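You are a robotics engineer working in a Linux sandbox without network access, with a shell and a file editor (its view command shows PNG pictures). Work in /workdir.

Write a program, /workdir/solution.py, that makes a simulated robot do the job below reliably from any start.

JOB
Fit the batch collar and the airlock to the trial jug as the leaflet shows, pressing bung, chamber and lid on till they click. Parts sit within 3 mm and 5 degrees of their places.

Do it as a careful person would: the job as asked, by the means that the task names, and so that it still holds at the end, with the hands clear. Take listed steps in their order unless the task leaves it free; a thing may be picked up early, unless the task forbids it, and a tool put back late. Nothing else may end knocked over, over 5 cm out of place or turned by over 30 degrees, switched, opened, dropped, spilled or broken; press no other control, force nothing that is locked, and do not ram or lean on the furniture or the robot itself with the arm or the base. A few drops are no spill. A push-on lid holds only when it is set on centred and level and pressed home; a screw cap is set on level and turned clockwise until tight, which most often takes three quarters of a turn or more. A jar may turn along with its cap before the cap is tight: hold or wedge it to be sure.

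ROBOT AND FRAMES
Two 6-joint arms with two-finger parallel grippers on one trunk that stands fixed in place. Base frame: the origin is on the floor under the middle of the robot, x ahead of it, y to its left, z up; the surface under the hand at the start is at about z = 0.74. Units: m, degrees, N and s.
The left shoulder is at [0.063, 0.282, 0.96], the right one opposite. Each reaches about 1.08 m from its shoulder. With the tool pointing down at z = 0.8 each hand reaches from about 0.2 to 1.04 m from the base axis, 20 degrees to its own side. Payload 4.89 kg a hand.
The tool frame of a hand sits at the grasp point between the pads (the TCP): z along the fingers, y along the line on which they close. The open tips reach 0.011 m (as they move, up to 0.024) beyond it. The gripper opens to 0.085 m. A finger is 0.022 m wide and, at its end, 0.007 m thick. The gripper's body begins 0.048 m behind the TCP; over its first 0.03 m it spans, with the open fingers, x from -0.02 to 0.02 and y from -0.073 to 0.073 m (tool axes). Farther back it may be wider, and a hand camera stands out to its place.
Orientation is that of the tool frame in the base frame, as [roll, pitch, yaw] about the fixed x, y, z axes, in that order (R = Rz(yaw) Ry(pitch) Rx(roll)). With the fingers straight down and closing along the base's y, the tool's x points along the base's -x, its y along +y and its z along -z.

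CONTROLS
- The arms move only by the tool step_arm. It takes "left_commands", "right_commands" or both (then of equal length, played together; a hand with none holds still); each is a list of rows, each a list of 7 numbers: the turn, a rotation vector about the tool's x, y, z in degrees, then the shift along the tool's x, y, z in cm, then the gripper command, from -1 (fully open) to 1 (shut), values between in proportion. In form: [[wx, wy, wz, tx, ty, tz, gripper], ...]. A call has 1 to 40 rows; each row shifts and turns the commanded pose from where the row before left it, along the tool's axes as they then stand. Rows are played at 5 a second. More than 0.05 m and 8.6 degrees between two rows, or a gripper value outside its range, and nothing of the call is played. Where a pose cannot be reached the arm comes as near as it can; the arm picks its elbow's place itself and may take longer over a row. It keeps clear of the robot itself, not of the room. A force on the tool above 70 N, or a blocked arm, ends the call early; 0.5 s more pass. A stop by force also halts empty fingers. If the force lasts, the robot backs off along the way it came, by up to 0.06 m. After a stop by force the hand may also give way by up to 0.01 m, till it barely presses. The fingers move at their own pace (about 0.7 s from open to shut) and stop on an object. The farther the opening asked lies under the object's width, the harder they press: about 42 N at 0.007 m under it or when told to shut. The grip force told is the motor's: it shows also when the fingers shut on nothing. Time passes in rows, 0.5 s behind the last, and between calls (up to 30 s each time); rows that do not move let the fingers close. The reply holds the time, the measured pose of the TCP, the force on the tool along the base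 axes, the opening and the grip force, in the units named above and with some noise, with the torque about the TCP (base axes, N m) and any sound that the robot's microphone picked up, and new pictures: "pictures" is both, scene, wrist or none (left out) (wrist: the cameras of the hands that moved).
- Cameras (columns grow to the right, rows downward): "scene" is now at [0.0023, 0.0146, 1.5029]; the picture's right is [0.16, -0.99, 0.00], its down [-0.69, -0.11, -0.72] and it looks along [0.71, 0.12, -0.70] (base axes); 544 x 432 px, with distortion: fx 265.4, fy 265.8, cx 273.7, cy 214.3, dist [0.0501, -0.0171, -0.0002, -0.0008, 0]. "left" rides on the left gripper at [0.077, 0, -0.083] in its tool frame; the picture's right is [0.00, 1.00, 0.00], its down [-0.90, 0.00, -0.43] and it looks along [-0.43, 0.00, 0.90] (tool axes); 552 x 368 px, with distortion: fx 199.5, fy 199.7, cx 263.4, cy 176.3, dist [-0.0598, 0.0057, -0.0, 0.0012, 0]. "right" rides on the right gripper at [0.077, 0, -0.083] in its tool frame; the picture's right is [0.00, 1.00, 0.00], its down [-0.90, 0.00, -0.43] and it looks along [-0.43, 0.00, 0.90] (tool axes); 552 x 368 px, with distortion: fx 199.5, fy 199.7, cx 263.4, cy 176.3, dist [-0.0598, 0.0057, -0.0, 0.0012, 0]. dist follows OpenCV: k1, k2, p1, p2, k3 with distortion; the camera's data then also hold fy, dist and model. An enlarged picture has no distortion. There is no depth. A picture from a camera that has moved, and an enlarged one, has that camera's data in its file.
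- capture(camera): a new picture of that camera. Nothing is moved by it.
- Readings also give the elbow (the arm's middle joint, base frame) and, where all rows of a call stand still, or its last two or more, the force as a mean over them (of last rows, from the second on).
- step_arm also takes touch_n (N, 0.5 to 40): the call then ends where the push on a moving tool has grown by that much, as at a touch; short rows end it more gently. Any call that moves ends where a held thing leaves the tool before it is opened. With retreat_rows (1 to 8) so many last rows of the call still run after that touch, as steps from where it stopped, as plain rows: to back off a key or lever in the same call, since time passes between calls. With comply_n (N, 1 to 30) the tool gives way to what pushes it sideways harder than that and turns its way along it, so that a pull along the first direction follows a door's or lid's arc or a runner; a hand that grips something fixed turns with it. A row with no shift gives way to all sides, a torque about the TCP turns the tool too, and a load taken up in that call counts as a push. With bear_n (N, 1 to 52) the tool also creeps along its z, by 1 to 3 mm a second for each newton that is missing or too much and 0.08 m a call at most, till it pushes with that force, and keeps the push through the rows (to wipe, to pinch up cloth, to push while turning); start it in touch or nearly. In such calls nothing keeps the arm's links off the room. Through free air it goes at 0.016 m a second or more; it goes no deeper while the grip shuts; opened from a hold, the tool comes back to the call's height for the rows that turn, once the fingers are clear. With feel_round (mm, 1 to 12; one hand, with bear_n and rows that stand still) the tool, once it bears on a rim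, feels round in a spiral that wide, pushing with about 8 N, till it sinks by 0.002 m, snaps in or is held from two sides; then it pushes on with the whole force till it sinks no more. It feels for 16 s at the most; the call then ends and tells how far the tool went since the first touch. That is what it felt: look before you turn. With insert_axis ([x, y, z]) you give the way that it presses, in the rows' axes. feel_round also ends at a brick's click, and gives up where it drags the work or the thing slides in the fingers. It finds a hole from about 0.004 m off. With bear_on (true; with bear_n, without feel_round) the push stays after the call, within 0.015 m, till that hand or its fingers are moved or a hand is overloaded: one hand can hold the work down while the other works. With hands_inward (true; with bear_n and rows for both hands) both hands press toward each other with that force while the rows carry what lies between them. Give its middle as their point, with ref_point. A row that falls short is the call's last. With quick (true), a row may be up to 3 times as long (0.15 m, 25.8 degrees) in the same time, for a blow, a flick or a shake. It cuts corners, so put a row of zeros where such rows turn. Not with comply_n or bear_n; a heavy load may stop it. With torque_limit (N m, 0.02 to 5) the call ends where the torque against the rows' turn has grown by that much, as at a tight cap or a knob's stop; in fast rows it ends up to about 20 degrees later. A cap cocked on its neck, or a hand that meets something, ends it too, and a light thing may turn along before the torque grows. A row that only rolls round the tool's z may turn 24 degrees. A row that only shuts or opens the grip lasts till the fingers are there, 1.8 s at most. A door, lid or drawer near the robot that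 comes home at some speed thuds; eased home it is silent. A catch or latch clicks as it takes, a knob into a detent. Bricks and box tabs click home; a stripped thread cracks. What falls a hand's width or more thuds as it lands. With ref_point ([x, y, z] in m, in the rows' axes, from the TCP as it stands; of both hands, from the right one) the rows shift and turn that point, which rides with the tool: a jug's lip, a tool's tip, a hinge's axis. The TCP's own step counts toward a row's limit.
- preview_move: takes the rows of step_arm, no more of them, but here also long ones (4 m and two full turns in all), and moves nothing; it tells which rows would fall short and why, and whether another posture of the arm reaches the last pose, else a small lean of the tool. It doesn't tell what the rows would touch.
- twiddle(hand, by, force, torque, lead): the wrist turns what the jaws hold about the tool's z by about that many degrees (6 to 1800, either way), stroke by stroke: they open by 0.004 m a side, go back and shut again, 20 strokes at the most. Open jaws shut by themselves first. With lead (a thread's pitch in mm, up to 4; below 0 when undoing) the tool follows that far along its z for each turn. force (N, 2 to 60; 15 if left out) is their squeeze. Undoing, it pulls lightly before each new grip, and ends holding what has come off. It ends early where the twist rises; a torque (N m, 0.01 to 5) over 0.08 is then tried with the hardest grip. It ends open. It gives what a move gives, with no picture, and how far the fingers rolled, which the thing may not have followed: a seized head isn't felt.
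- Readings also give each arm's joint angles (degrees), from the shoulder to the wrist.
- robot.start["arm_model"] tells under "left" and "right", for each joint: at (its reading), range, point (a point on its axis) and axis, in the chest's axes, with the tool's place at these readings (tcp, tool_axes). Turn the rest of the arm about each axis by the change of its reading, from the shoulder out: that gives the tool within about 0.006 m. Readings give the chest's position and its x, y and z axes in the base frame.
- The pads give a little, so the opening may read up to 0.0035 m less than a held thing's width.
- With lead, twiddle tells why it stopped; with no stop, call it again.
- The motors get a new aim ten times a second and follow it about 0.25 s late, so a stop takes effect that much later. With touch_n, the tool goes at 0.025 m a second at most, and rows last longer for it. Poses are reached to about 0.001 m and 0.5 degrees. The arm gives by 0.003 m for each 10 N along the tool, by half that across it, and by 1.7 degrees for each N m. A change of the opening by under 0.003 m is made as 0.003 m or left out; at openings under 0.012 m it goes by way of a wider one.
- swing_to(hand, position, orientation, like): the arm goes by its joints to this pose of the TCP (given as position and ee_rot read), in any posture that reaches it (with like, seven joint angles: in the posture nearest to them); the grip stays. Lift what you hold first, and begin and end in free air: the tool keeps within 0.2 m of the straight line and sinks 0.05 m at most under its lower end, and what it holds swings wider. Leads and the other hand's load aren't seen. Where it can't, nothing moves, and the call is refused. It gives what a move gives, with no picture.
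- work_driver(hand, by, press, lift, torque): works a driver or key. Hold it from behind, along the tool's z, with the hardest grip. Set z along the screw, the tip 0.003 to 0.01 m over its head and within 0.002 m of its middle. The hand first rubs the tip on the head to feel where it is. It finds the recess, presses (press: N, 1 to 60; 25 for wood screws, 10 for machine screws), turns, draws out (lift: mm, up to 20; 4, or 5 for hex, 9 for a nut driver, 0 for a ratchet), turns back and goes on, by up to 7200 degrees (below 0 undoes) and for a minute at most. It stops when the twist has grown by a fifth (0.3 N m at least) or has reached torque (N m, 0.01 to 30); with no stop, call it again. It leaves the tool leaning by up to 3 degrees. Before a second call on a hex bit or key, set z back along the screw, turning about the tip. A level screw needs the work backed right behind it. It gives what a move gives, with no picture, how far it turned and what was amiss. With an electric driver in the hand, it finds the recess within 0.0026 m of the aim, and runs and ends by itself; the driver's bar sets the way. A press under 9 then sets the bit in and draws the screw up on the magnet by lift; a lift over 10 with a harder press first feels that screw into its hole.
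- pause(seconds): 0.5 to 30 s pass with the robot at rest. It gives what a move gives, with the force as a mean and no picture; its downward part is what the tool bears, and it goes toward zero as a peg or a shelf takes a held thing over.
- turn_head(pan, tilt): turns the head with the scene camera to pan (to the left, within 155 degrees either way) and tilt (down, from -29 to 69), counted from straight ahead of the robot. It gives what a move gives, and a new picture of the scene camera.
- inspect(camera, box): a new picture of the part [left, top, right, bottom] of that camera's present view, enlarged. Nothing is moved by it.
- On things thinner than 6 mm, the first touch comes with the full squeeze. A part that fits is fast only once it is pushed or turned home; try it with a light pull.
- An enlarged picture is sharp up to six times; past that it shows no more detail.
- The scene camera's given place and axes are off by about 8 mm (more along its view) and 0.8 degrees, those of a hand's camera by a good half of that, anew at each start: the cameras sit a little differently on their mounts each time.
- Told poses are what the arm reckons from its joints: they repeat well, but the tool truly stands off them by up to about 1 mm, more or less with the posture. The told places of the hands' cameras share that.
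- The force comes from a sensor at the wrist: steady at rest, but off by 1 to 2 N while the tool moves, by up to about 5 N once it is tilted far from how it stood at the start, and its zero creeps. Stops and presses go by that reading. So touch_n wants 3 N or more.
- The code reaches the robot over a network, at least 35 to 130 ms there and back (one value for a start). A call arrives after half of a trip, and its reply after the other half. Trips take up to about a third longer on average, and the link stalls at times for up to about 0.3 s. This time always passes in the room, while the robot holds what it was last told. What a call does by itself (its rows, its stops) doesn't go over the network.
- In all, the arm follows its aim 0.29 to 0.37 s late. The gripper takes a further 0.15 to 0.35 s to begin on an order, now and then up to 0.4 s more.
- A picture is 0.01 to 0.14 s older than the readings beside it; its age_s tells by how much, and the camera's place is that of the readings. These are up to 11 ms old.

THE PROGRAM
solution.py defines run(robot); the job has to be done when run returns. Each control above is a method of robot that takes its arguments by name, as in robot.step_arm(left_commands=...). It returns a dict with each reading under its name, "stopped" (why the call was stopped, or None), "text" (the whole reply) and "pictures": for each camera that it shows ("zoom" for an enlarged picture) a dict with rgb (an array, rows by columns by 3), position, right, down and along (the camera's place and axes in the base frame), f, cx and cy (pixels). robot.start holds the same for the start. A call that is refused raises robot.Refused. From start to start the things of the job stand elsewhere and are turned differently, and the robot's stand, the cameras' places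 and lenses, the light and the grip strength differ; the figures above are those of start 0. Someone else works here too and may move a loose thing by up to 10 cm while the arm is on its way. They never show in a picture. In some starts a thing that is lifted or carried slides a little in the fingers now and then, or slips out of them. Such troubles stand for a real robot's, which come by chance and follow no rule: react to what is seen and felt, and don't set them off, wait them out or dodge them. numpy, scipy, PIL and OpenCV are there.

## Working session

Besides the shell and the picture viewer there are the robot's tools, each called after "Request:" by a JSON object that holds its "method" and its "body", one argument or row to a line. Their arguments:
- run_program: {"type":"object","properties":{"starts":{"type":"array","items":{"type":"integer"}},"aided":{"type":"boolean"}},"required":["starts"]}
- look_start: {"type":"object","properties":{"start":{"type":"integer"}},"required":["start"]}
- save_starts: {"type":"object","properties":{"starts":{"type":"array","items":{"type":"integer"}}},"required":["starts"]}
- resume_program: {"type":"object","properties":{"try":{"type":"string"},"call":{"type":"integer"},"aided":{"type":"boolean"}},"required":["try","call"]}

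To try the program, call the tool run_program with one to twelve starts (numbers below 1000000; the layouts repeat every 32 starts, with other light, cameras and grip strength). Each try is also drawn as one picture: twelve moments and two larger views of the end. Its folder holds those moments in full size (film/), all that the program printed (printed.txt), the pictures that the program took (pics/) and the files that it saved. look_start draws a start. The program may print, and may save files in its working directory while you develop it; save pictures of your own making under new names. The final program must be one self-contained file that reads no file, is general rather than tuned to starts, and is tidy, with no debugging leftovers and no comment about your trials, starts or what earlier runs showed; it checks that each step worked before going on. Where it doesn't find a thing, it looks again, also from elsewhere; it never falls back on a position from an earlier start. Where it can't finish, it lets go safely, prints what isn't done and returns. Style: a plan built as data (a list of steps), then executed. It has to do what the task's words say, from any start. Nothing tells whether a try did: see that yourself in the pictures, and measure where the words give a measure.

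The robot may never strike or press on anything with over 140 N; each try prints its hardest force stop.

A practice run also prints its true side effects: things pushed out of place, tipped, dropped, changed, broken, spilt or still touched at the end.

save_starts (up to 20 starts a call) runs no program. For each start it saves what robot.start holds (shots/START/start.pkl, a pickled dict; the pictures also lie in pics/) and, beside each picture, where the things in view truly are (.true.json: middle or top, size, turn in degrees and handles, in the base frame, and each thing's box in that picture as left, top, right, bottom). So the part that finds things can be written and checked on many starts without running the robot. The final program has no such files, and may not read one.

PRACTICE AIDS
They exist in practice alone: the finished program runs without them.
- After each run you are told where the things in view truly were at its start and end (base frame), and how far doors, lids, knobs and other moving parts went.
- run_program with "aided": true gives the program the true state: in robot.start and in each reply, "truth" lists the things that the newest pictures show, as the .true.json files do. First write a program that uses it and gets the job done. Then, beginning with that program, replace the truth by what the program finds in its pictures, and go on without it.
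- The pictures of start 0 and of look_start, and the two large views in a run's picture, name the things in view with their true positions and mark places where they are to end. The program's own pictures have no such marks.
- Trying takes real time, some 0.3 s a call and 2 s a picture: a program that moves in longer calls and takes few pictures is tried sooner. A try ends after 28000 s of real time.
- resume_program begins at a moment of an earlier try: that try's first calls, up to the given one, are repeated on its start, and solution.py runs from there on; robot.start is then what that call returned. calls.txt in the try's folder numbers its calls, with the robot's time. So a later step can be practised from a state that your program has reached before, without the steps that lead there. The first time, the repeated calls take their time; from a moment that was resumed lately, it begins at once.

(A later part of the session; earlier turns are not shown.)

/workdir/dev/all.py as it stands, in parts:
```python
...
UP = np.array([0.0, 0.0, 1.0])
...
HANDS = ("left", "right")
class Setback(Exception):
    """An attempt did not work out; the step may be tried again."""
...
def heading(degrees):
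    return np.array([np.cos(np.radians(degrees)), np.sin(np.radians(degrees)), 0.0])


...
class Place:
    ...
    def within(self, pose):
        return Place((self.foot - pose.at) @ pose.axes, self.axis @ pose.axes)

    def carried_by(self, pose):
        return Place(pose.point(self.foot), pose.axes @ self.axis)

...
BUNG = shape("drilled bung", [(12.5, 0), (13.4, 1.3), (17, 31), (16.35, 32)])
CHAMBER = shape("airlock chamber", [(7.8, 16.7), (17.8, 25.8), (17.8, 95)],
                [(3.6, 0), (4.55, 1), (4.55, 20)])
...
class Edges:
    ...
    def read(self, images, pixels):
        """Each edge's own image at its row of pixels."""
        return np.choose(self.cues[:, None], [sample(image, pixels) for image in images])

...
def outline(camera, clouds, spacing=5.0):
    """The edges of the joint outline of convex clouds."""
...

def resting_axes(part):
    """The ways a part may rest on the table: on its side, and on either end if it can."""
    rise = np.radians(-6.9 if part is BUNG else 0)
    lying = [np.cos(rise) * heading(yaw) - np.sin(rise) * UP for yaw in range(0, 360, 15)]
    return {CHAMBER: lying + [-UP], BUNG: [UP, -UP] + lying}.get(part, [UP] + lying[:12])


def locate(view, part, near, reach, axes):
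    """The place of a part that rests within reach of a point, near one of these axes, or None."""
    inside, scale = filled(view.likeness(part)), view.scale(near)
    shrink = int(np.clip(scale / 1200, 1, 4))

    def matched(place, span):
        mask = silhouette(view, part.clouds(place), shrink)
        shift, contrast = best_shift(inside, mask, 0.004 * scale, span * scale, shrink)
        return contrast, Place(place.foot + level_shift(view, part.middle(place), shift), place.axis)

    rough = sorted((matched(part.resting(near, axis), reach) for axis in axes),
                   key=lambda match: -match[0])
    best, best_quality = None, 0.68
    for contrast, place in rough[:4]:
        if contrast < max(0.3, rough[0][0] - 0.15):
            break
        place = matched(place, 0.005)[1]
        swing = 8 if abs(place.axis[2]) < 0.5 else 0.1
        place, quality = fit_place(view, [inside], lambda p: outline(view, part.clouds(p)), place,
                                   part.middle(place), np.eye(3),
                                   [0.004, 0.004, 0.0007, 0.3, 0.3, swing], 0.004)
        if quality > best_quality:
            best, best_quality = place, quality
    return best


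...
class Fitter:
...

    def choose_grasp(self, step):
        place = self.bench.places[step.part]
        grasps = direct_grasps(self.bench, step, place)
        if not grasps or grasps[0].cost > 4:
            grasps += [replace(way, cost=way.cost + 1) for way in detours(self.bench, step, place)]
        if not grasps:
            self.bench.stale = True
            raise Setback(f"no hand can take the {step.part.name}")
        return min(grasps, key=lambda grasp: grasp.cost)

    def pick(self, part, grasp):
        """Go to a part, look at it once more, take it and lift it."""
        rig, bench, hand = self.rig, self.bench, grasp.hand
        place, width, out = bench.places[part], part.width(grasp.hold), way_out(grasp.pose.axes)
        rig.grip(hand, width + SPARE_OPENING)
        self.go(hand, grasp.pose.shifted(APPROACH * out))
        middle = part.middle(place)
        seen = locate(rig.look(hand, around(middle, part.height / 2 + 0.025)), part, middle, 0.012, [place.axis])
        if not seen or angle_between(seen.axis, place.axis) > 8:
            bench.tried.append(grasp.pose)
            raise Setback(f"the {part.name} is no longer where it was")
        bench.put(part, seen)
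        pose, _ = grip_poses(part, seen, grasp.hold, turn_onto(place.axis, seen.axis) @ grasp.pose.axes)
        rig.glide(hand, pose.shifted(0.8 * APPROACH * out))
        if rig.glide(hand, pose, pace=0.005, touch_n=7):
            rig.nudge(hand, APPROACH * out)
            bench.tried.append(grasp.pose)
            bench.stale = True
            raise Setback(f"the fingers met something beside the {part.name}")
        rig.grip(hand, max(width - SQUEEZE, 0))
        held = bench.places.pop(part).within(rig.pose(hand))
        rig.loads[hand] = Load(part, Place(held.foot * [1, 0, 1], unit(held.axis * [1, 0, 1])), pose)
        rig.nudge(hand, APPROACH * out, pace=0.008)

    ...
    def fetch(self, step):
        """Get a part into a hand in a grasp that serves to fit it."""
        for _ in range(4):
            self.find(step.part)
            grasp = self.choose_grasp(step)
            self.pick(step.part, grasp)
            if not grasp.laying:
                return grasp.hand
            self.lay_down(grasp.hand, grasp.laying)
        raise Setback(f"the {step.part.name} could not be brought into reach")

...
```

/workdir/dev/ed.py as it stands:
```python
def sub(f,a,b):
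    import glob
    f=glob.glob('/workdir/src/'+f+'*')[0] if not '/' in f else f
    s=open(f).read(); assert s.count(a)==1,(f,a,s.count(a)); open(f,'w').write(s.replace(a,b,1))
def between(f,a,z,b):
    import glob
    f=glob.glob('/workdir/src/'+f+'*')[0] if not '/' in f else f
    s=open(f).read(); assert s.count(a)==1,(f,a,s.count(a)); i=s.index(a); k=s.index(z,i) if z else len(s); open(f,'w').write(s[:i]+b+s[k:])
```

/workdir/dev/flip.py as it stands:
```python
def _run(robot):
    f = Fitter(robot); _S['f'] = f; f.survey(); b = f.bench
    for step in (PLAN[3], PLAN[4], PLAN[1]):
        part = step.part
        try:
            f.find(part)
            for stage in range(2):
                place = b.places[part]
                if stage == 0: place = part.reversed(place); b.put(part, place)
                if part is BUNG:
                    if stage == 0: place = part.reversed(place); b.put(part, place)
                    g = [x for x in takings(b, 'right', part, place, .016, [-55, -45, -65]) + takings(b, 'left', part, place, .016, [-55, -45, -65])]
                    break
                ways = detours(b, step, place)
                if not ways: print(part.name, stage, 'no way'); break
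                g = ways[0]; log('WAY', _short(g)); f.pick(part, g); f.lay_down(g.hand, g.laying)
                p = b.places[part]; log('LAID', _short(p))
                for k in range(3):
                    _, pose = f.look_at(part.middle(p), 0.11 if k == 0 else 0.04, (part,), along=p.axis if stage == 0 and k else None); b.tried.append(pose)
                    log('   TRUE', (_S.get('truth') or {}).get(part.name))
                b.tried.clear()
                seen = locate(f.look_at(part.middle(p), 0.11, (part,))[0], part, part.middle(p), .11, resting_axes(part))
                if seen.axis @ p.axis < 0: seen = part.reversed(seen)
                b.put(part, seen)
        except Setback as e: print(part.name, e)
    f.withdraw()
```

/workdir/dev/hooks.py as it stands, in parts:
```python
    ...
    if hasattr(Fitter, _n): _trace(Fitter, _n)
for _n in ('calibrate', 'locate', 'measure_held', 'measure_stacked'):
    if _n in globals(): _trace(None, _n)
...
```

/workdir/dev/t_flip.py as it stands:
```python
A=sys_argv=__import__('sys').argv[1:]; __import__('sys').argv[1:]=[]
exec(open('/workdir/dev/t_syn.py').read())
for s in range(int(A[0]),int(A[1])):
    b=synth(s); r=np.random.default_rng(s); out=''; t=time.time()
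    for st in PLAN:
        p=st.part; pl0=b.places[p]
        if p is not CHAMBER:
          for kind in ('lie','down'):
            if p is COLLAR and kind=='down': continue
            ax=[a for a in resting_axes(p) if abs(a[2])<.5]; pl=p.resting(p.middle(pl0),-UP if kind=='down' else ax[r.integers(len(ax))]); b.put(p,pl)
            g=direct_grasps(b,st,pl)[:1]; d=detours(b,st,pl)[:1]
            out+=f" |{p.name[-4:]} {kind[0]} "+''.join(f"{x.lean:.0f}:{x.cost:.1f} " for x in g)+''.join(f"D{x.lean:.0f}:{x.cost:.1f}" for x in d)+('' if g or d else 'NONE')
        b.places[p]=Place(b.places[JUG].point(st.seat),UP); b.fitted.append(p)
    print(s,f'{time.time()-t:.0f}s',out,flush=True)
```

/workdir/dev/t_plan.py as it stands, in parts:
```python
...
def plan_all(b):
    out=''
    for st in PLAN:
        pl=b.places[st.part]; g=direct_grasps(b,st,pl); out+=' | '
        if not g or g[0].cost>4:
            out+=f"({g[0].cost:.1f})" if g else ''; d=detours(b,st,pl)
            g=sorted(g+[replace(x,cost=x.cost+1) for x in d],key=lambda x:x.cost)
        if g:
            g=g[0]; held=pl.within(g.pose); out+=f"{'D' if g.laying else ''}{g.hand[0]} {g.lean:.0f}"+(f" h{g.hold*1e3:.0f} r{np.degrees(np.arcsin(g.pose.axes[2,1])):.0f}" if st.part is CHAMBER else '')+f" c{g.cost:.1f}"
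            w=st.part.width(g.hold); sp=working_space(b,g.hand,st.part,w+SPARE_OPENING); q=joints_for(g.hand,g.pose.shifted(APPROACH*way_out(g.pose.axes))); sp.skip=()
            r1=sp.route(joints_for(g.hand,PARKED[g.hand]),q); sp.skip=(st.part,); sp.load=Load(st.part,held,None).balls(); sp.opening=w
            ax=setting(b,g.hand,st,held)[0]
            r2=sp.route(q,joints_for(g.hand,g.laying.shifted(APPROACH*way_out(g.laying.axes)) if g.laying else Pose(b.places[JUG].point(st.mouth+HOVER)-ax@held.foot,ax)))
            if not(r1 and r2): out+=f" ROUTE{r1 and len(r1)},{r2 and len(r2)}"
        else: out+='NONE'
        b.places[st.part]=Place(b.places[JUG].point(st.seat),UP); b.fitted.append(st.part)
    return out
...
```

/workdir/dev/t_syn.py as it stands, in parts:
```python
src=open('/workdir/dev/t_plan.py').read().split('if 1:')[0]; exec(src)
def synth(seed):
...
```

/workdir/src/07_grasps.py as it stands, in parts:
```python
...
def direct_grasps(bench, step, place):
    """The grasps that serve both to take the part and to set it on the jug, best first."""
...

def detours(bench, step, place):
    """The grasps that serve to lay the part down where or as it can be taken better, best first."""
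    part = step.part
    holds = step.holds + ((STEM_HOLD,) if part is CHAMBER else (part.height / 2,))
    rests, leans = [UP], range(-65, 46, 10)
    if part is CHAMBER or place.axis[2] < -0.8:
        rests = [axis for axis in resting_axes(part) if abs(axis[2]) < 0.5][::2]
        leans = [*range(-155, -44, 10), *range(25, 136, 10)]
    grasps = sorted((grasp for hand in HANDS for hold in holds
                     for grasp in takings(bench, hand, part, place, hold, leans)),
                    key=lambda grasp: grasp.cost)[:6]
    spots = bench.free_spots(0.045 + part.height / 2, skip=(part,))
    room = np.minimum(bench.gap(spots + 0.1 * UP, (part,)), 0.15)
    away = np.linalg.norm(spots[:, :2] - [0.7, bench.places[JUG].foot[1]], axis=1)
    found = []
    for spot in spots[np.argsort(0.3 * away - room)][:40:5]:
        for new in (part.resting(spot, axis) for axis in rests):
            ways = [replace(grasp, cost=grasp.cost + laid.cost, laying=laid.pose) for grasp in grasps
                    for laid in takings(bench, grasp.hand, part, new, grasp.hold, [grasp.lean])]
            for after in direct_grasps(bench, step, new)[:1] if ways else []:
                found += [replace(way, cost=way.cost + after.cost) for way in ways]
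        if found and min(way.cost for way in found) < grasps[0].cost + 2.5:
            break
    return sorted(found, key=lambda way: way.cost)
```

```bash
cd /workdir && python3 - <<'E'
exec(open('/workdir/dev/ed.py').read())
between('03','def resting_axes(','def locate(','''def lying_axes(part):
    dip = np.radians(-6.9 if part is BUNG else 0)
    return [np.cos(dip) * heading(yaw) - np.sin(dip) * UP for yaw in range(0, 360, 15)]


def resting_axes(part):
    """The ways a part may rest on the table that differ in their outline."""
    lying = lying_axes(part)
    return {CHAMBER: lying + [-UP], BUNG: [UP, -UP] + lying}.get(part, [UP] + lying[:12])


''')
sub('07','def detours(bench, step, place):','def detours(bench, step, place, upright):')
between('07','''    rests, leans = [UP]''','''    grasps = sorted((grasp for hand in HANDS for hold in holds''','''    if upright:
        rests, leans = [UP], range(-65, 46, 10)
    else:
        rests, leans = lying_axes(part)[::2], [*range(-155, -44, 10), *range(25, 136, 10)]
''')
open('/workdir/src/07_grasps.py','a').write('''

def best_grasp(bench, step):
    """The best way to take a part where it rests, by a detour if need be; or None."""
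    place = bench.places[step.part]
    grasps = direct_grasps(bench, step, place)
    for upright in (False,) if step.part is CHAMBER else (True, False):
        if min((grasp.cost for grasp in grasps), default=np.inf) > (4 if upright or step.part is CHAMBER else 8):
            grasps += [replace(way, cost=way.cost + 1) for way in detours(bench, step, place, upright)]
    return min(grasps, key=lambda grasp: grasp.cost, default=None)
''')
between('08','    def choose_grasp','    def pick(','')
sub('08','''            grasp = self.choose_grasp(step)
''','''            grasp = best_grasp(self.bench, step)
            if not grasp:
                self.bench.stale = True
                raise Setback(f"no hand can take the {step.part.name}")
''')
sub('dev/hooks.py',"('calibrate', 'locate',","('calibrate', 'best_grasp', 'hollow', 'locate',")
sub('dev/flip.py','''                ways = detours(b, step, place)
''','''                ways = [x for x in [best_grasp(b, step) if stage == 0 else (detours(b, step, place, True) or [None])[0]] if x]
''')
between('dev/t_flip.py','            g=direct_grasps','        b.places[p]=Place','''            g=best_grasp(b,st)
            out+=f" |{p.name[-4:]} {kind[0]} "+(f"{'D' if g.laying else ''}{'u' if g.laying and pl.within(g.pose).carried_by(g.laying).axis[2]>.8 else ''}{g.lean:.0f}:{g.cost:.1f}" if g else 'NONE')
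''')
between('dev/t_plan.py','''        pl=b.places[st.part]; g=''','''            g=g[0]; held''','''        pl=b.places[st.part]; g=[x for x in [best_grasp(b,st)] if x]; out+=' | '
        if g:
''')
E
(python3 dev/t_flip.py 0 10 > dev/s1.txt 2>&1 &  python3 dev/t_flip.py 10 20 > dev/s2.txt 2>&1; wait); cat dev/s1.txt dev/s2.txt | grep "NONE\|rror"; head -3 dev/s1.txt; dev/build.sh hooks flip
```

```text
4 2s  |llar l D85:3.0 |bung l NONE |bung d NONE |bell l D-95:2.6 |bell d D-145:3.4 | lid l Du-65:4.6 | lid d D-145:4.3
11 1s  |llar l 28:2.0 |bung l NONE |bung d D115:3.7 |bell l Du-55:1.6 |bell d D-145:3.6 | lid l 28:2.6 | lid d D-155:3.8
0 2s  |llar l 36:2.9 |bung l Du-45:3.8 |bung d D-145:7.1 |bell l Du-65:3.2 |bell d D-145:3.2 | lid l 44:1.6 | lid d D135:3.7
1 3s  |llar l Du-65:5.6 |bung l -36:3.9 |bung d D125:2.8 |bell l D105:2.9 |bell d D135:3.2 | lid l 44:2.8 | lid d D115:2.3
2 2s  |llar l 44:2.5 |bung l 28:1.6 |bung d D-145:2.9 |bell l D95:2.5 |bell d D-145:2.9 | lid l 44:3.3 | lid d D-145:4.1
1786 solution.py
```

Request:
{"method": "run_program", "body": {
  "starts": [1,13,15],
  "aided": true
}}

```text
start 1: the program ran to its end; ended at 73 s after 39 calls; force stops 0; side effects: none; picture: runs/015_start1/film.png
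truly, at the start (base frame, m): batch collar middle [0.62, -0.197, 0.749], turned 167.0 degrees; float bell middle [0.761, -0.203, 0.762], turned 62.0 degrees; drilled bung middle [0.891, -0.026, 0.756], turned 150.0 degrees; airlock chamber middle [0.792, 0.032, 0.758], turned -132.0 degrees; vented lid middle [0.85, 0.152, 0.747], turned -164.0 degrees; airlock leaflet middle [0.545, 0.151, 0.873], turned 86.0 degrees; pump barrel middle [0.74, 0.36, 0.849], turned 90.0 degrees; trial jug middle [0.79, -0.1, 0.86], turned 90.0 degrees; racking cane middle [0.74, 0.46, 0.872], turned 90.0 degrees
truly, at the end (base frame, m): batch collar middle [0.62, -0.197, 0.749], turned 167.0 degrees; float bell middle [0.754, -0.305, 0.752], turned -150.0 degrees; drilled bung middle [0.891, -0.026, 0.756], turned 150.0 degrees; airlock chamber middle [0.792, 0.032, 0.758], turned -132.0 degrees; vented lid middle [0.85, 0.152, 0.747], turned -164.0 degrees; trial jug middle [0.79, -0.1, 0.86], turned 90.0 degrees; racking cane middle [0.74, 0.46, 0.872], turned 90.0 degrees; pump barrel middle [0.74, 0.36, 0.849], turned 90.0 degrees
Traceback (most recent call last):
  File "solution.py", line 1758, in run
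    try: _run(_Robot(robot)); print(_S['calls'], 'calls;', '; '.join(_S['setbacks'])[:500])
         ~~~~^^^^^^^^^^^^^^^
  File "solution.py", line 1783, in _run
    if seen.axis @ p.axis < 0: seen = part.reversed(seen)
       ^^^^^^^^^
AttributeError: 'NoneType' object has no attribute 'axis'

start 13: the program ran to its end; ended at 220 s after 108 calls; force stops 0; side effects: none; picture: runs/015_start13/film.png
truly, at the start (base frame, m): batch collar middle [0.622, 0.066, 0.749], turned -100.0 degrees; float bell middle [0.827, 0.094, 0.762], turned -102.0 degrees; drilled bung middle [0.544, -0.157, 0.756], turned 124.0 degrees; airlock chamber middle [0.863, 0.009, 0.758], turned -126.0 degrees; vented lid middle [0.795, 0.181, 0.747], turned 154.0 degrees; airlock leaflet middle [0.444, 0.183, 0.873], turned 92.0 degrees; pump barrel middle [0.69, 0.46, 0.849], turned 90.0 degrees; racking cane middle [0.69, 0.56, 0.872], turned 90.0 degrees; trial jug middle [0.74, 0.0, 0.86], turned 90.0 degrees; valve ball middle [0.79, 0.5, 0.758], turned 90.0 degrees
truly, at the end (base frame, m): batch collar middle [0.622, 0.066, 0.749], turned -100.0 degrees; float bell middle [0.72, -0.2, 0.762], turned 62.0 degrees; drilled bung middle [0.544, -0.157, 0.756], turned 124.0 degrees; airlock chamber middle [0.863, 0.009, 0.758], turned -126.0 degrees; vented lid middle [0.901, 0.22, 0.746], turned -175.0 degrees; pump barrel middle [0.69, 0.46, 0.849], turned 90.0 degrees; racking cane middle [0.69, 0.56, 0.872], turned 90.0 degrees; airlock leaflet middle [0.444, 0.183, 0.873], turned 92.0 degrees
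108 calls;

start 15: the program ran to its end; ended at 192 s after 105 calls; force stops 0; side effects: none; picture: runs/015_start15/film.png
truly, at the start (base frame, m): batch collar middle [0.655, 0.035, 0.749], turned 36.0 degrees; float bell middle [0.905, -0.211, 0.762], turned 59.0 degrees; drilled bung middle [0.985, -0.096, 0.756], turned 54.0 degrees; airlock chamber middle [0.676, -0.182, 0.758], turned 113.0 degrees; vented lid middle [0.856, 0.032, 0.747], turned 66.0 degrees; airlock leaflet middle [0.486, 0.032, 0.873], turned 95.0 degrees; pump barrel middle [0.74, 0.36, 0.849], turned 90.0 degrees; trial jug middle [0.79, -0.1, 0.86], turned 90.0 degrees
truly, at the end (base frame, m): 
105 calls;
```

```bash
cd /workdir && ls src dev runs | head -120 && wc -l src/* && cat dev/build.sh
```

```text
dev:
aid.py
all.py
base.py
build.sh
cols.py
drop.py
ed.py
ev.sh
flip.py
hooks.py
kin0.py
lay.py
lg.sh
load.py
m.png
meas.py
mont.py
s1.txt
s2.txt
t.py
t_cal.py
t_cal2.py
t_ch.py
t_flip.py
t_held.py
t_meas.py
t_plan.py
t_sur.py
t_sur2.py
t_syn.py

runs:
002_start1
003_start0
004_start0
005_start0
006_start0
007_start0
007_start11
007_start14
007_start2
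007_start4
007_start6
007_start7
007_start9
008_start14
009_start0
009_start1
009_start3
009_start4
010_start0
010_start2
010_start3
010_start4
010_start5
010_start6
010_start7
010_start9
011_start6
012_start10
012_start11
012_start6
012_start7
013_start10
013_start12
013_start6
013_start8
014_start1
014_start13
014_start15
015_start1
015_start13
015_start15

src:
01_shapes.py
02_vision.py
03_measure.py
04_bench.py
05_arm.py
06_rig.py
07_grasps.py
08_skills.py
09_plan.py
  170 src/01_shapes.py
  283 src/02_vision.py
  154 src/03_measure.py
  194 src/04_bench.py
  163 src/05_arm.py
  162 src/06_rig.py
  190 src/07_grasps.py
  346 src/08_skills.py
   24 src/09_plan.py
 1686 total
#!/bin/sh
cd /workdir; cat src/*.py > solution.py
for f in "$@"; do cat dev/$f.py >> solution.py; done
python3 -m py_compile solution.py; wc -l solution.py
```

```bash
cd /workdir && cat src/01* src/02*
```

```text
"""Fit the batch collar and the airlock to the trial jug, in the leaflet's order."""
from contextlib import suppress
from dataclasses import dataclass, field, replace

import cv2
import numpy as np
from scipy import ndimage
from scipy.optimize import least_squares
from scipy.spatial.transform import Rotation

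# ---------------------------------------------------------------- geometry

UP = np.array([0.0, 0.0, 1.0])
TABLE = 0.74
HANDS = ("left", "right")


class Setback(Exception):
    """An attempt did not work out; the step may be tried again."""


class Stuck(Exception):
    """The job cannot go on."""


def unit(v):
    return v / np.maximum(np.linalg.norm(v, axis=-1, keepdims=True), 1e-12)


def dot(a, b):
    return (a * b).sum(-1)


def turn(vector):
    return Rotation.from_rotvec(vector).as_matrix()


def heading(degrees):
    return np.array([np.cos(np.radians(degrees)), np.sin(np.radians(degrees)), 0.0])


def angle_between(a, b):
    return np.degrees(np.arccos(np.clip(a @ b, -1, 1)))


def turn_onto(a, b):
    """The least rotation that takes direction a to direction b."""
    return turn(unit(np.cross(a, b)) * np.radians(angle_between(a, b)))


def across(axis):
    """Two unit vectors square to an axis and to each other."""
    first = unit(np.cross(axis, np.eye(3)[np.argmin(np.abs(axis))]))
    return first, np.cross(axis, first)


def lattice(low, high, step):
    axes = [np.arange(a, b + step / 2, step) for a, b in zip(low, high)]
    return np.stack(np.meshgrid(*axes, indexing="ij"), -1).astype(np.float32)


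def pointing(yaw, tilt):
    """Tool axes: fingers down, leant toward the heading yaw by tilt, closing level."""
    return turn(UP * np.radians(yaw)) @ turn([0, -np.radians(tilt), 0]) @ np.diag([-1.0, 1, -1])


@dataclass
class Pose:
    """The place and the axes of a tool."""
    at: np.ndarray
    axes: np.ndarray

    def point(self, local):
        return self.at + np.asarray(local) @ self.axes.T

    def shifted(self, by):
        return Pose(self.at + by, self.axes)

    def carrying(self, local):
        return Pose(self.point(local.at), self.axes @ local.axes)


@dataclass
class Place:
    """Where a round thing is: the middle of its lower end, and its axis from there."""
    foot: np.ndarray
    axis: np.ndarray

    def point(self, height):
        return self.foot + height * self.axis

    def within(self, pose):
        return Place((self.foot - pose.at) @ pose.axes, self.axis @ pose.axes)

    def carried_by(self, pose):
        return Place(pose.point(self.foot), pose.axes @ self.axis)

    def ring(self, radius, height, count=64):
        a, b = across(self.axis)
        angles = np.linspace(0, 2 * np.pi, count, endpoint=False)[:, None]
        return self.point(height) + radius * (np.cos(angles) * a + np.sin(angles) * b)


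@dataclass(frozen=True)
class Shape:
    """A round thing as convex pieces, each a list of (radius, height) from its lower end."""
    name: str
    pieces: tuple

    @property
    def height(self):
        return max(h for piece in self.pieces for _, h in piece)

    @property
    def radius(self):
        return max(r for piece in self.pieces for r, _ in piece)

    @property
    def face(self):
        """The radius of its upper end."""
        return self.pieces[0][-1][0]

    def width(self, height):
        return 2 * max(np.interp(height, *np.transpose(piece)[::-1], left=0, right=0)
                       for piece in self.pieces)

    def middle(self, place):
        return place.point(self.height / 2)

    def reversed(self, place):
        return Place(place.point(self.height), -place.axis)

    def clouds(self, place):
        return [np.vstack([place.ring(r, h) for r, h in piece]) for piece in self.pieces]

    def resting(self, xy, axis):
        """Its place on the table with its middle over xy."""
        place = Place(np.array([xy[0], xy[1], 0.0]) - axis * self.height / 2, axis)
        lowest = min(cloud[:, 2].min() for cloud in self.clouds(place))
        return Place(place.foot + (TABLE - lowest) * UP, axis)


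def shape(name, *pieces_mm):
    return Shape(name, tuple(tuple((r / 1000, h / 1000) for r, h in p) for p in pieces_mm))


COLLAR = shape("batch collar", [(23.4, 0), (23.8, 0.5), (23.8, 17.5), (23.4, 18)])
BUNG = shape("drilled bung", [(12.5, 0), (13.4, 1.3), (17, 31), (16.35, 32)])
CHAMBER = shape("airlock chamber", [(7.8, 16.7), (17.8, 25.8), (17.8, 95)],
                [(3.6, 0), (4.55, 1), (4.55, 20)])
BELL = shape("float bell", [(12, 0), (12, 43), (11, 44)])
LID = shape("vented lid", [(21, 0), (21, 12), (19.7, 13)])
JUG = shape("trial jug", [(57, 0), (57, 150), (48, 172), (37, 190), (25, 204), (25, 210)],
            [(19, 210), (19, 240)])
PARTS = (COLLAR, BUNG, CHAMBER, BELL, LID)

FLANGE = shape("flange", [(24.8, 207.3), (24.8, 210)])
NECK_RADIUS, BUNG_FACE, BUNG_HOLE, CHAMBER_BORE = 0.019, 0.0165, 0.0064, 0.0156
FILL_LINE, STEM_HOLD, BUNG_SQUASH = 0.0567, 0.004, 0.145
LEAFLET_WIDTH, LEAFLET_DEPTHS, LEAFLET_HEIGHTS = 0.42, (0, 0.153, 0.193), (0, 0.265, 0)

PAD_WIDTH, PAD_LENGTH, PAD_RUBBER, PAD_CORNER = 0.022, 0.0375, 0.0015, 0.005
FULL_OPENING = 0.0852
CAMERA_MOUNT = Pose(np.array([0.077, 0, -0.083]),
                    Rotation.from_euler("xyz", [-25.5, 0, 90], degrees=True).as_matrix())


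def tip_reach(opening):
    """How far the finger tips stand beyond the TCP; the links swing them out as they shut."""
    return np.sqrt(0.0571 ** 2 - (opening / 2 - 0.0053) ** 2) - 0.0323


# ---------------------------------------------------------------- pictures

class Camera:
    """A camera's place, axes (right, down, along) and lens."""

    def __init__(self, pose, picture, size):
        self.pose, self.size = pose, size
        self.focal = np.array([picture["f"], picture.get("fy", picture["f"])])
        self.centre = np.array([picture["cx"], picture["cy"]])
        self.dist = picture.get("dist")

    def project(self, points):
        local = (np.asarray(points) - self.pose.at) @ self.pose.axes
        xy = local[..., :2] / np.maximum(local[..., 2:], 1e-4)
        if self.dist is not None:
            k1, k2, p1, p2, k3 = self.dist
            x, y = xy[..., 0], xy[..., 1]
            r2 = np.minimum(x * x + y * y, 5.0)
            gain = 1 + r2 * (k1 + r2 * (k2 + r2 * k3))
            xy = np.stack([x * gain + 2 * p1 * x * y + p2 * (r2 + 2 * x * x),
                           y * gain + p1 * (r2 + 2 * y * y) + 2 * p2 * x * y], -1)
        return xy * self.focal + self.centre

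    def rays(self, pixels):
        """The directions in which these pixels look."""
        xy = ((pixels - self.centre) / self.focal).reshape(-1, 1, 2)
        if self.dist is not None:
            xy = cv2.undistortPoints(xy, np.eye(3), np.array(self.dist, float))
        return unit(np.insert(xy.reshape(pixels.shape), 2, 1, axis=-1)) @ self.pose.axes.T

    def shows(self, pixels, border=0):
        return ((pixels >= border) & (pixels <= np.array(self.size) - 1 - border)).all(-1)

    def scale(self, point):
        """Pixels to a metre at that point."""
        return self.focal[0] / max((point - self.pose.at) @ self.pose.axes[:, 2], 1e-3)


def corrected(pose, offset):
    return pose.carrying(Pose(offset[:3], turn(offset[3:])))


def ramp(value, low, high):
    return np.clip((value - low) / (high - low), 0, 1)


def sample(image, pixels):
    return cv2.remap(image.astype(np.float32, copy=False), pixels.astype(np.float32), None,
                     cv2.INTER_LINEAR, borderMode=cv2.BORDER_REPLICATE)


class View(Camera):
    """A picture, its colours told relative to the table top's."""

    def __init__(self, pose, picture, table_tint=None):
        super().__init__(pose, picture, picture["rgb"].shape[1::-1])
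        self.hidden = np.zeros(self.size[::-1], bool)
        self.rgb = cv2.GaussianBlur(picture["rgb"].astype(np.float32), (0, 0), 0.8)
        log = np.log(self.rgb + 6)
        self.light, self.pale = log[..., 1], log.min(-1)
        tint = np.stack([log[..., 0] - log[..., 1], log[..., 2] - log[..., 1]], -1)
        self.table_tint = self.teal_of(tint) if table_tint is None else table_tint
        self.red, self.blue = np.moveaxis((tint - self.table_tint).astype(np.float32), -1, 0)

    def teal_of(self, tint):
        teal = ((np.abs(tint[..., 0] + 0.55) < 0.33) & (np.abs(tint[..., 1] - 0.07) < 0.18)
                & (self.light > 3.7))
        return np.median(tint[teal], 0) if teal.any() else np.array([-0.42, 0.08])

    def table(self):
        return (np.abs(self.red) < 0.11) & (np.abs(self.blue) < 0.075) & (self.light > 3.3) & ~self.hidden

    def hide(self, centres, radii):
        """Mark the pixels behind these balls as showing nothing of the bench."""
        offsets = centres - self.pose.at
        rays = self.rays(lattice([0, 0], self.size, 4).swapaxes(0, 1))
        behind = (rays @ offsets.T > np.sqrt(np.maximum(dot(offsets, offsets) - radii ** 2, 0))).any(-1)
        self.hidden |= cv2.resize(behind.astype(np.uint8), self.size) > 0

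    def likeness(self, thing):
        """For each pixel, from 0 to 1, how much its colour is that thing's."""
        red, blue = self.red - 0.42, self.blue + 0.085
        strength, hue = np.hypot(red, blue), np.degrees(np.arctan2(blue, red))
        if thing is BELL:
            return ramp(self.blue, 0.05, 0.12) * ramp(self.red, 0.3, 0.15) * ramp(self.light, 3, 3.4)
        if thing is CHAMBER:
            table = self.table()
            level = np.median(self.light[table]) if table.any() else self.light.mean()
            return (ramp(self.red, 0.1, 0.25) * ramp(strength, 0.4, 0.25)
                    * ramp(self.light - level, -0.1, 0.15))
        low, high = {COLLAR: (-115, -55), BUNG: (-50, -12), LID: (-16, 20), JUG: (-90, 20)}[thing]
        return (ramp(strength, 0.15, 0.35) * ramp(hue, low - 5, low + 5)
                * ramp(hue, high + 5, high - 5))


# ---------------------------------------------------------------- outlines

@dataclass
class Edges:
    """Points of a model that show as edges, the way out in the picture, and the image that tells each."""
    points: np.ndarray
    normals: np.ndarray
    cues: np.ndarray = 0

    def __post_init__(self):
        self.cues = np.broadcast_to(self.cues, len(self.points))

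    def only(self, keep):
        return Edges(self.points[keep], self.normals[keep], self.cues[keep])

    def clear_of(self, camera, clouds, margin):
        pixels = camera.project(self.points)
        return self.only(np.all([depth_in(camera, cloud, pixels) < -margin for cloud in clouds]
                                + [np.ones(len(pixels), bool)], 0))

    def read(self, images, pixels):
        """Each edge's own image at its row of pixels."""
        return np.choose(self.cues[:, None], [sample(image, pixels) for image in images])

    @staticmethod
    def joined(several):
        return Edges(*map(np.concatenate, zip(*((e.points, e.normals, e.cues) for e in several))))


def hull_of(camera, cloud):
    pixels = camera.project(cloud)
    corners = cv2.convexHull(pixels.astype(np.float32), returnPoints=False)[:, 0]
    return cloud[corners], pixels[corners]


def depth_in(camera, cloud, pixels):
    """How many pixels each of these lies inside the outline of a convex cloud."""
    _, corners = hull_of(camera, cloud)
    normals = unit(np.roll(corners, -1, 0) - corners)[:, ::-1] * [1, -1]
    return ((corners * normals).sum(1) - pixels @ normals.T).min(1)


def outline(camera, clouds, spacing=5.0):
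    """The edges of the joint outline of convex clouds."""
    found = []
    for cloud in clouds:
        points, pixels = hull_of(camera, cloud)
        sides = np.roll(pixels, -1, 0) - pixels
        ends = np.concatenate([[0], np.cumsum(np.linalg.norm(sides, axis=1))])
        along = np.linspace(0, ends[-1], int(np.clip(ends[-1] / spacing, 24, 200)), endpoint=False)
        side = np.searchsorted(ends, along, "right") - 1
        share = ((along - ends[side]) / np.diff(ends)[side])[:, None]
        edges = Edges(points[side] * (1 - share) + np.roll(points, -1, 0)[side] * share,
                      unit(sides[side])[:, ::-1] * [1, -1])
        found.append(edges.clear_of(camera, [rest for rest in clouds if rest is not cloud], 1))
    return Edges.joined(found)


def circle(camera, place, radius, height, outward=0, upward=0, near=-1.0):
    """The edges of a circle round an axis whose outside lies outward or upward of it.

    Only that arc is kept which faces the camera by more than near, from -1 to 1.
    """
    points = place.ring(radius, height, int(np.clip(radius * 3000, 24, 72)))
    out, pixels = unit(points - place.point(height)), camera.project(points)
    normals = unit(np.roll(pixels, -1, 0) - np.roll(pixels, 1, 0))[:, ::-1] * [1, -1]
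    outside = camera.project(points + 0.001 * (outward * out + upward * place.axis)) - pixels
    edges = Edges(points, normals * np.sign((outside * normals).sum(1))[:, None])
    return edges.only(out @ sideways(camera, place) >= near)


def sideways(camera, place):
    """The direction from an axis to a camera."""
    to_camera = camera.pose.at - place.foot
    return unit(to_camera - (to_camera @ place.axis) * place.axis)


def find_edges(view, inside, edges, reach):
    """Along each normal, the pixel where the inside ends, and how plain that edge is."""
    pixels = view.project(edges.points)
    steps = np.arange(-reach - 3, reach + 3.01, 0.5)
    lines = pixels[:, None] + steps[None, :, None] * edges.normals[:, None]
    within, colour = edges.read(inside, lines), sample(view.rgb, lines)
    fall = (within[:, :-12] - within[:, 12:] + within[:, 3:-9] - within[:, 9:-3]) / 2
    change = np.linalg.norm(np.sqrt(colour[:, 4:-8]) - np.sqrt(colour[:, 8:-4]), axis=-1)
    score = (np.maximum(fall, 0) + 0.02) * np.sqrt(change) * (1 - 0.4 * (steps[6:-6] / reach) ** 2)
    best = score.argmax(1)
    rows = np.arange(len(best))
    window = colour[rows[:, None], best[:, None] + np.arange(13)]
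    inner, outer = window[:, :2].mean(1, keepdims=True), window[:, -2:].mean(1, keepdims=True)
    share = ((window - outer) * (inner - outer)).sum(-1) / (((inner - outer) ** 2).sum(-1) + 1e-6)
    offset = steps[best + 6] + np.clip(share, 0, 1).sum(1) * 0.5 - 3.25
    found = pixels + offset[:, None] * edges.normals
    return found, ramp(score[rows, best], 0.03, 0.3) * view.shows(found, 3)


def fit_edges(view, inside, model, spread, reach):
    """Fit a model's values, zero give or take spread, to the edges in a picture.

    model(values) gives its edges and a function from other values to their pixels.
    Returns the values and the share of the edges that the picture bears out.
    """
    values = np.zeros(len(spread))
    for span in (reach, reach, max(reach / 2, 3), max(reach / 4, 3), 3, 3):
        edges, pixels_at = model(values)
        if len(edges.points) < 8:
            return values, 0.0
        found, weight = find_edges(view, inside, edges, np.ceil(span))
        for _ in range(5):
            pixels = pixels_at(values)
            miss = ((found - pixels) * edges.normals).sum(1)
            slope = np.column_stack([((pixels_at(values + 0.01 * step) - pixels) * edges.normals).sum(1)
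                                     for step in np.diag(spread)]) / 0.01
            trust = weight / (1 + (2.2 * miss / span) ** 2) ** 2 / max(1.5, span / 5) ** 2
            values = values + spread * np.linalg.solve(
                slope.T @ (trust[:, None] * slope) + np.eye(len(spread)),
                slope.T @ (trust * miss) - values / spread)
    seen = view.shows(pixels, 3)
    return values, ((np.abs(miss) < 1.8) & (weight > 0.3)).sum() / max(seen.sum(), len(seen) / 2)


def moved(place, pivot, frame, values):
    """A place shifted, and turned about a pivot, along the axes of a frame."""
    rotation = turn(frame @ values[3:])
    return Place(pivot + frame @ values[:3] + rotation @ (place.foot - pivot), rotation @ place.axis)


def fit_place(view, inside, edges_of, place, pivot, frame, spread, reach):
    """The place near the given one where edges_of(place) meets the picture's edges."""
    def model(values):
        edges = edges_of(moved(place, pivot, frame, values))
        arms = (edges.points - pivot - frame @ values[:3]) @ turn(frame @ values[3:])
        return edges, lambda v: view.project(pivot + frame @ v[:3] + arms @ turn(frame @ v[3:]).T)

    spread = np.concatenate([spread[:3], np.radians(spread[3:])])
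    values, quality = fit_edges(view, inside, model, spread, max(3, reach * view.scale(pivot)))
    return moved(place, pivot, frame, values), quality


def seek_place(view, inside, edges_of, place, pivot, frame, spans):
    """The place that meets the edges best within spans: along the frame's axes, and about its y."""
    edges, best = edges_of(place), (-np.inf, None)
    if len(edges.points) < 8:
        return place
    spans, steps = np.array(spans, float), np.array([0.001, 0.001, 0.001, 2.0])
    counts = np.round(spans / steps)
    step = max(2.0, 0.0009 * view.scale(pivot)) * edges.normals[:, None]
    shifts = lattice(-counts[:3], counts[:3], 1).reshape(-1, 3) * steps[:3]
    for tilt in np.arange(-counts[3], counts[3] + 1) * steps[3]:
        points = pivot + (edges.points - pivot) @ turn(frame[:, 1] * np.radians(tilt)).T
        pixels = view.project(points[:, None] + shifts @ frame.T)
        fall = np.clip(edges.read(inside, pixels - step) - edges.read(inside, pixels + step), -0.1, 0.4)
        score = (fall.mean(0) - 0.03 * ((shifts / np.maximum(spans[:3], 0.001)) ** 2).sum(1)
                 - 0.03 * (tilt / max(spans[3], 1)) ** 2)
        if score.max() > best[0]:
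            best = score.max(), np.r_[shifts[score.argmax()], 0, np.radians(tilt), 0]
    return moved(place, pivot, frame, best[1])


def silhouette(camera, clouds, shrink=1):
    mask = np.zeros((camera.size[1] // shrink, camera.size[0] // shrink), np.uint8)
    for cloud in clouds:
        corners = np.clip((hull_of(camera, cloud)[1] + 0.5) / shrink - 0.5, -4000, 4000)
        cv2.fillConvexPoly(mask, np.round(corners * 8).astype(np.int32), 1, shift=3)
    return mask


def best_shift(inside, mask, rim, reach, shrink):
    """The shift in pixels that fills a mask best and leaves its rim empty, and that contrast."""
    small = cv2.resize(inside, mask.shape[::-1], interpolation=cv2.INTER_AREA)
    rim, reach = max(1, round(rim / shrink)), max(1, round(reach / shrink))
    border = cv2.dilate(mask, np.ones((2 * rim + 1, 2 * rim + 1))) - mask
    if not mask.any() or not border.any():
        return np.zeros(2), 0.0
    left, top, width, height = cv2.boundingRect(mask + border)
    kernel = (mask / mask.sum() - border / border.sum())[top:top + height, left:left + width]
    padded = np.pad(small, reach)[top:top + height + 2 * reach, left:left + width + 2 * reach]
    _, contrast, _, at = cv2.minMaxLoc(cv2.matchTemplate(padded, kernel.astype(np.float32),
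                                                         cv2.TM_CCORR))
    return (np.array(at) - reach) * shrink, contrast


def level_shift(camera, point, pixels):
    """The level shift of a point that moves it by so many pixels."""
    ray = camera.rays(camera.project(point) + pixels)
    return camera.pose.at + ray * (point - camera.pose.at)[2] / min(ray[2], -0.05) - point
```

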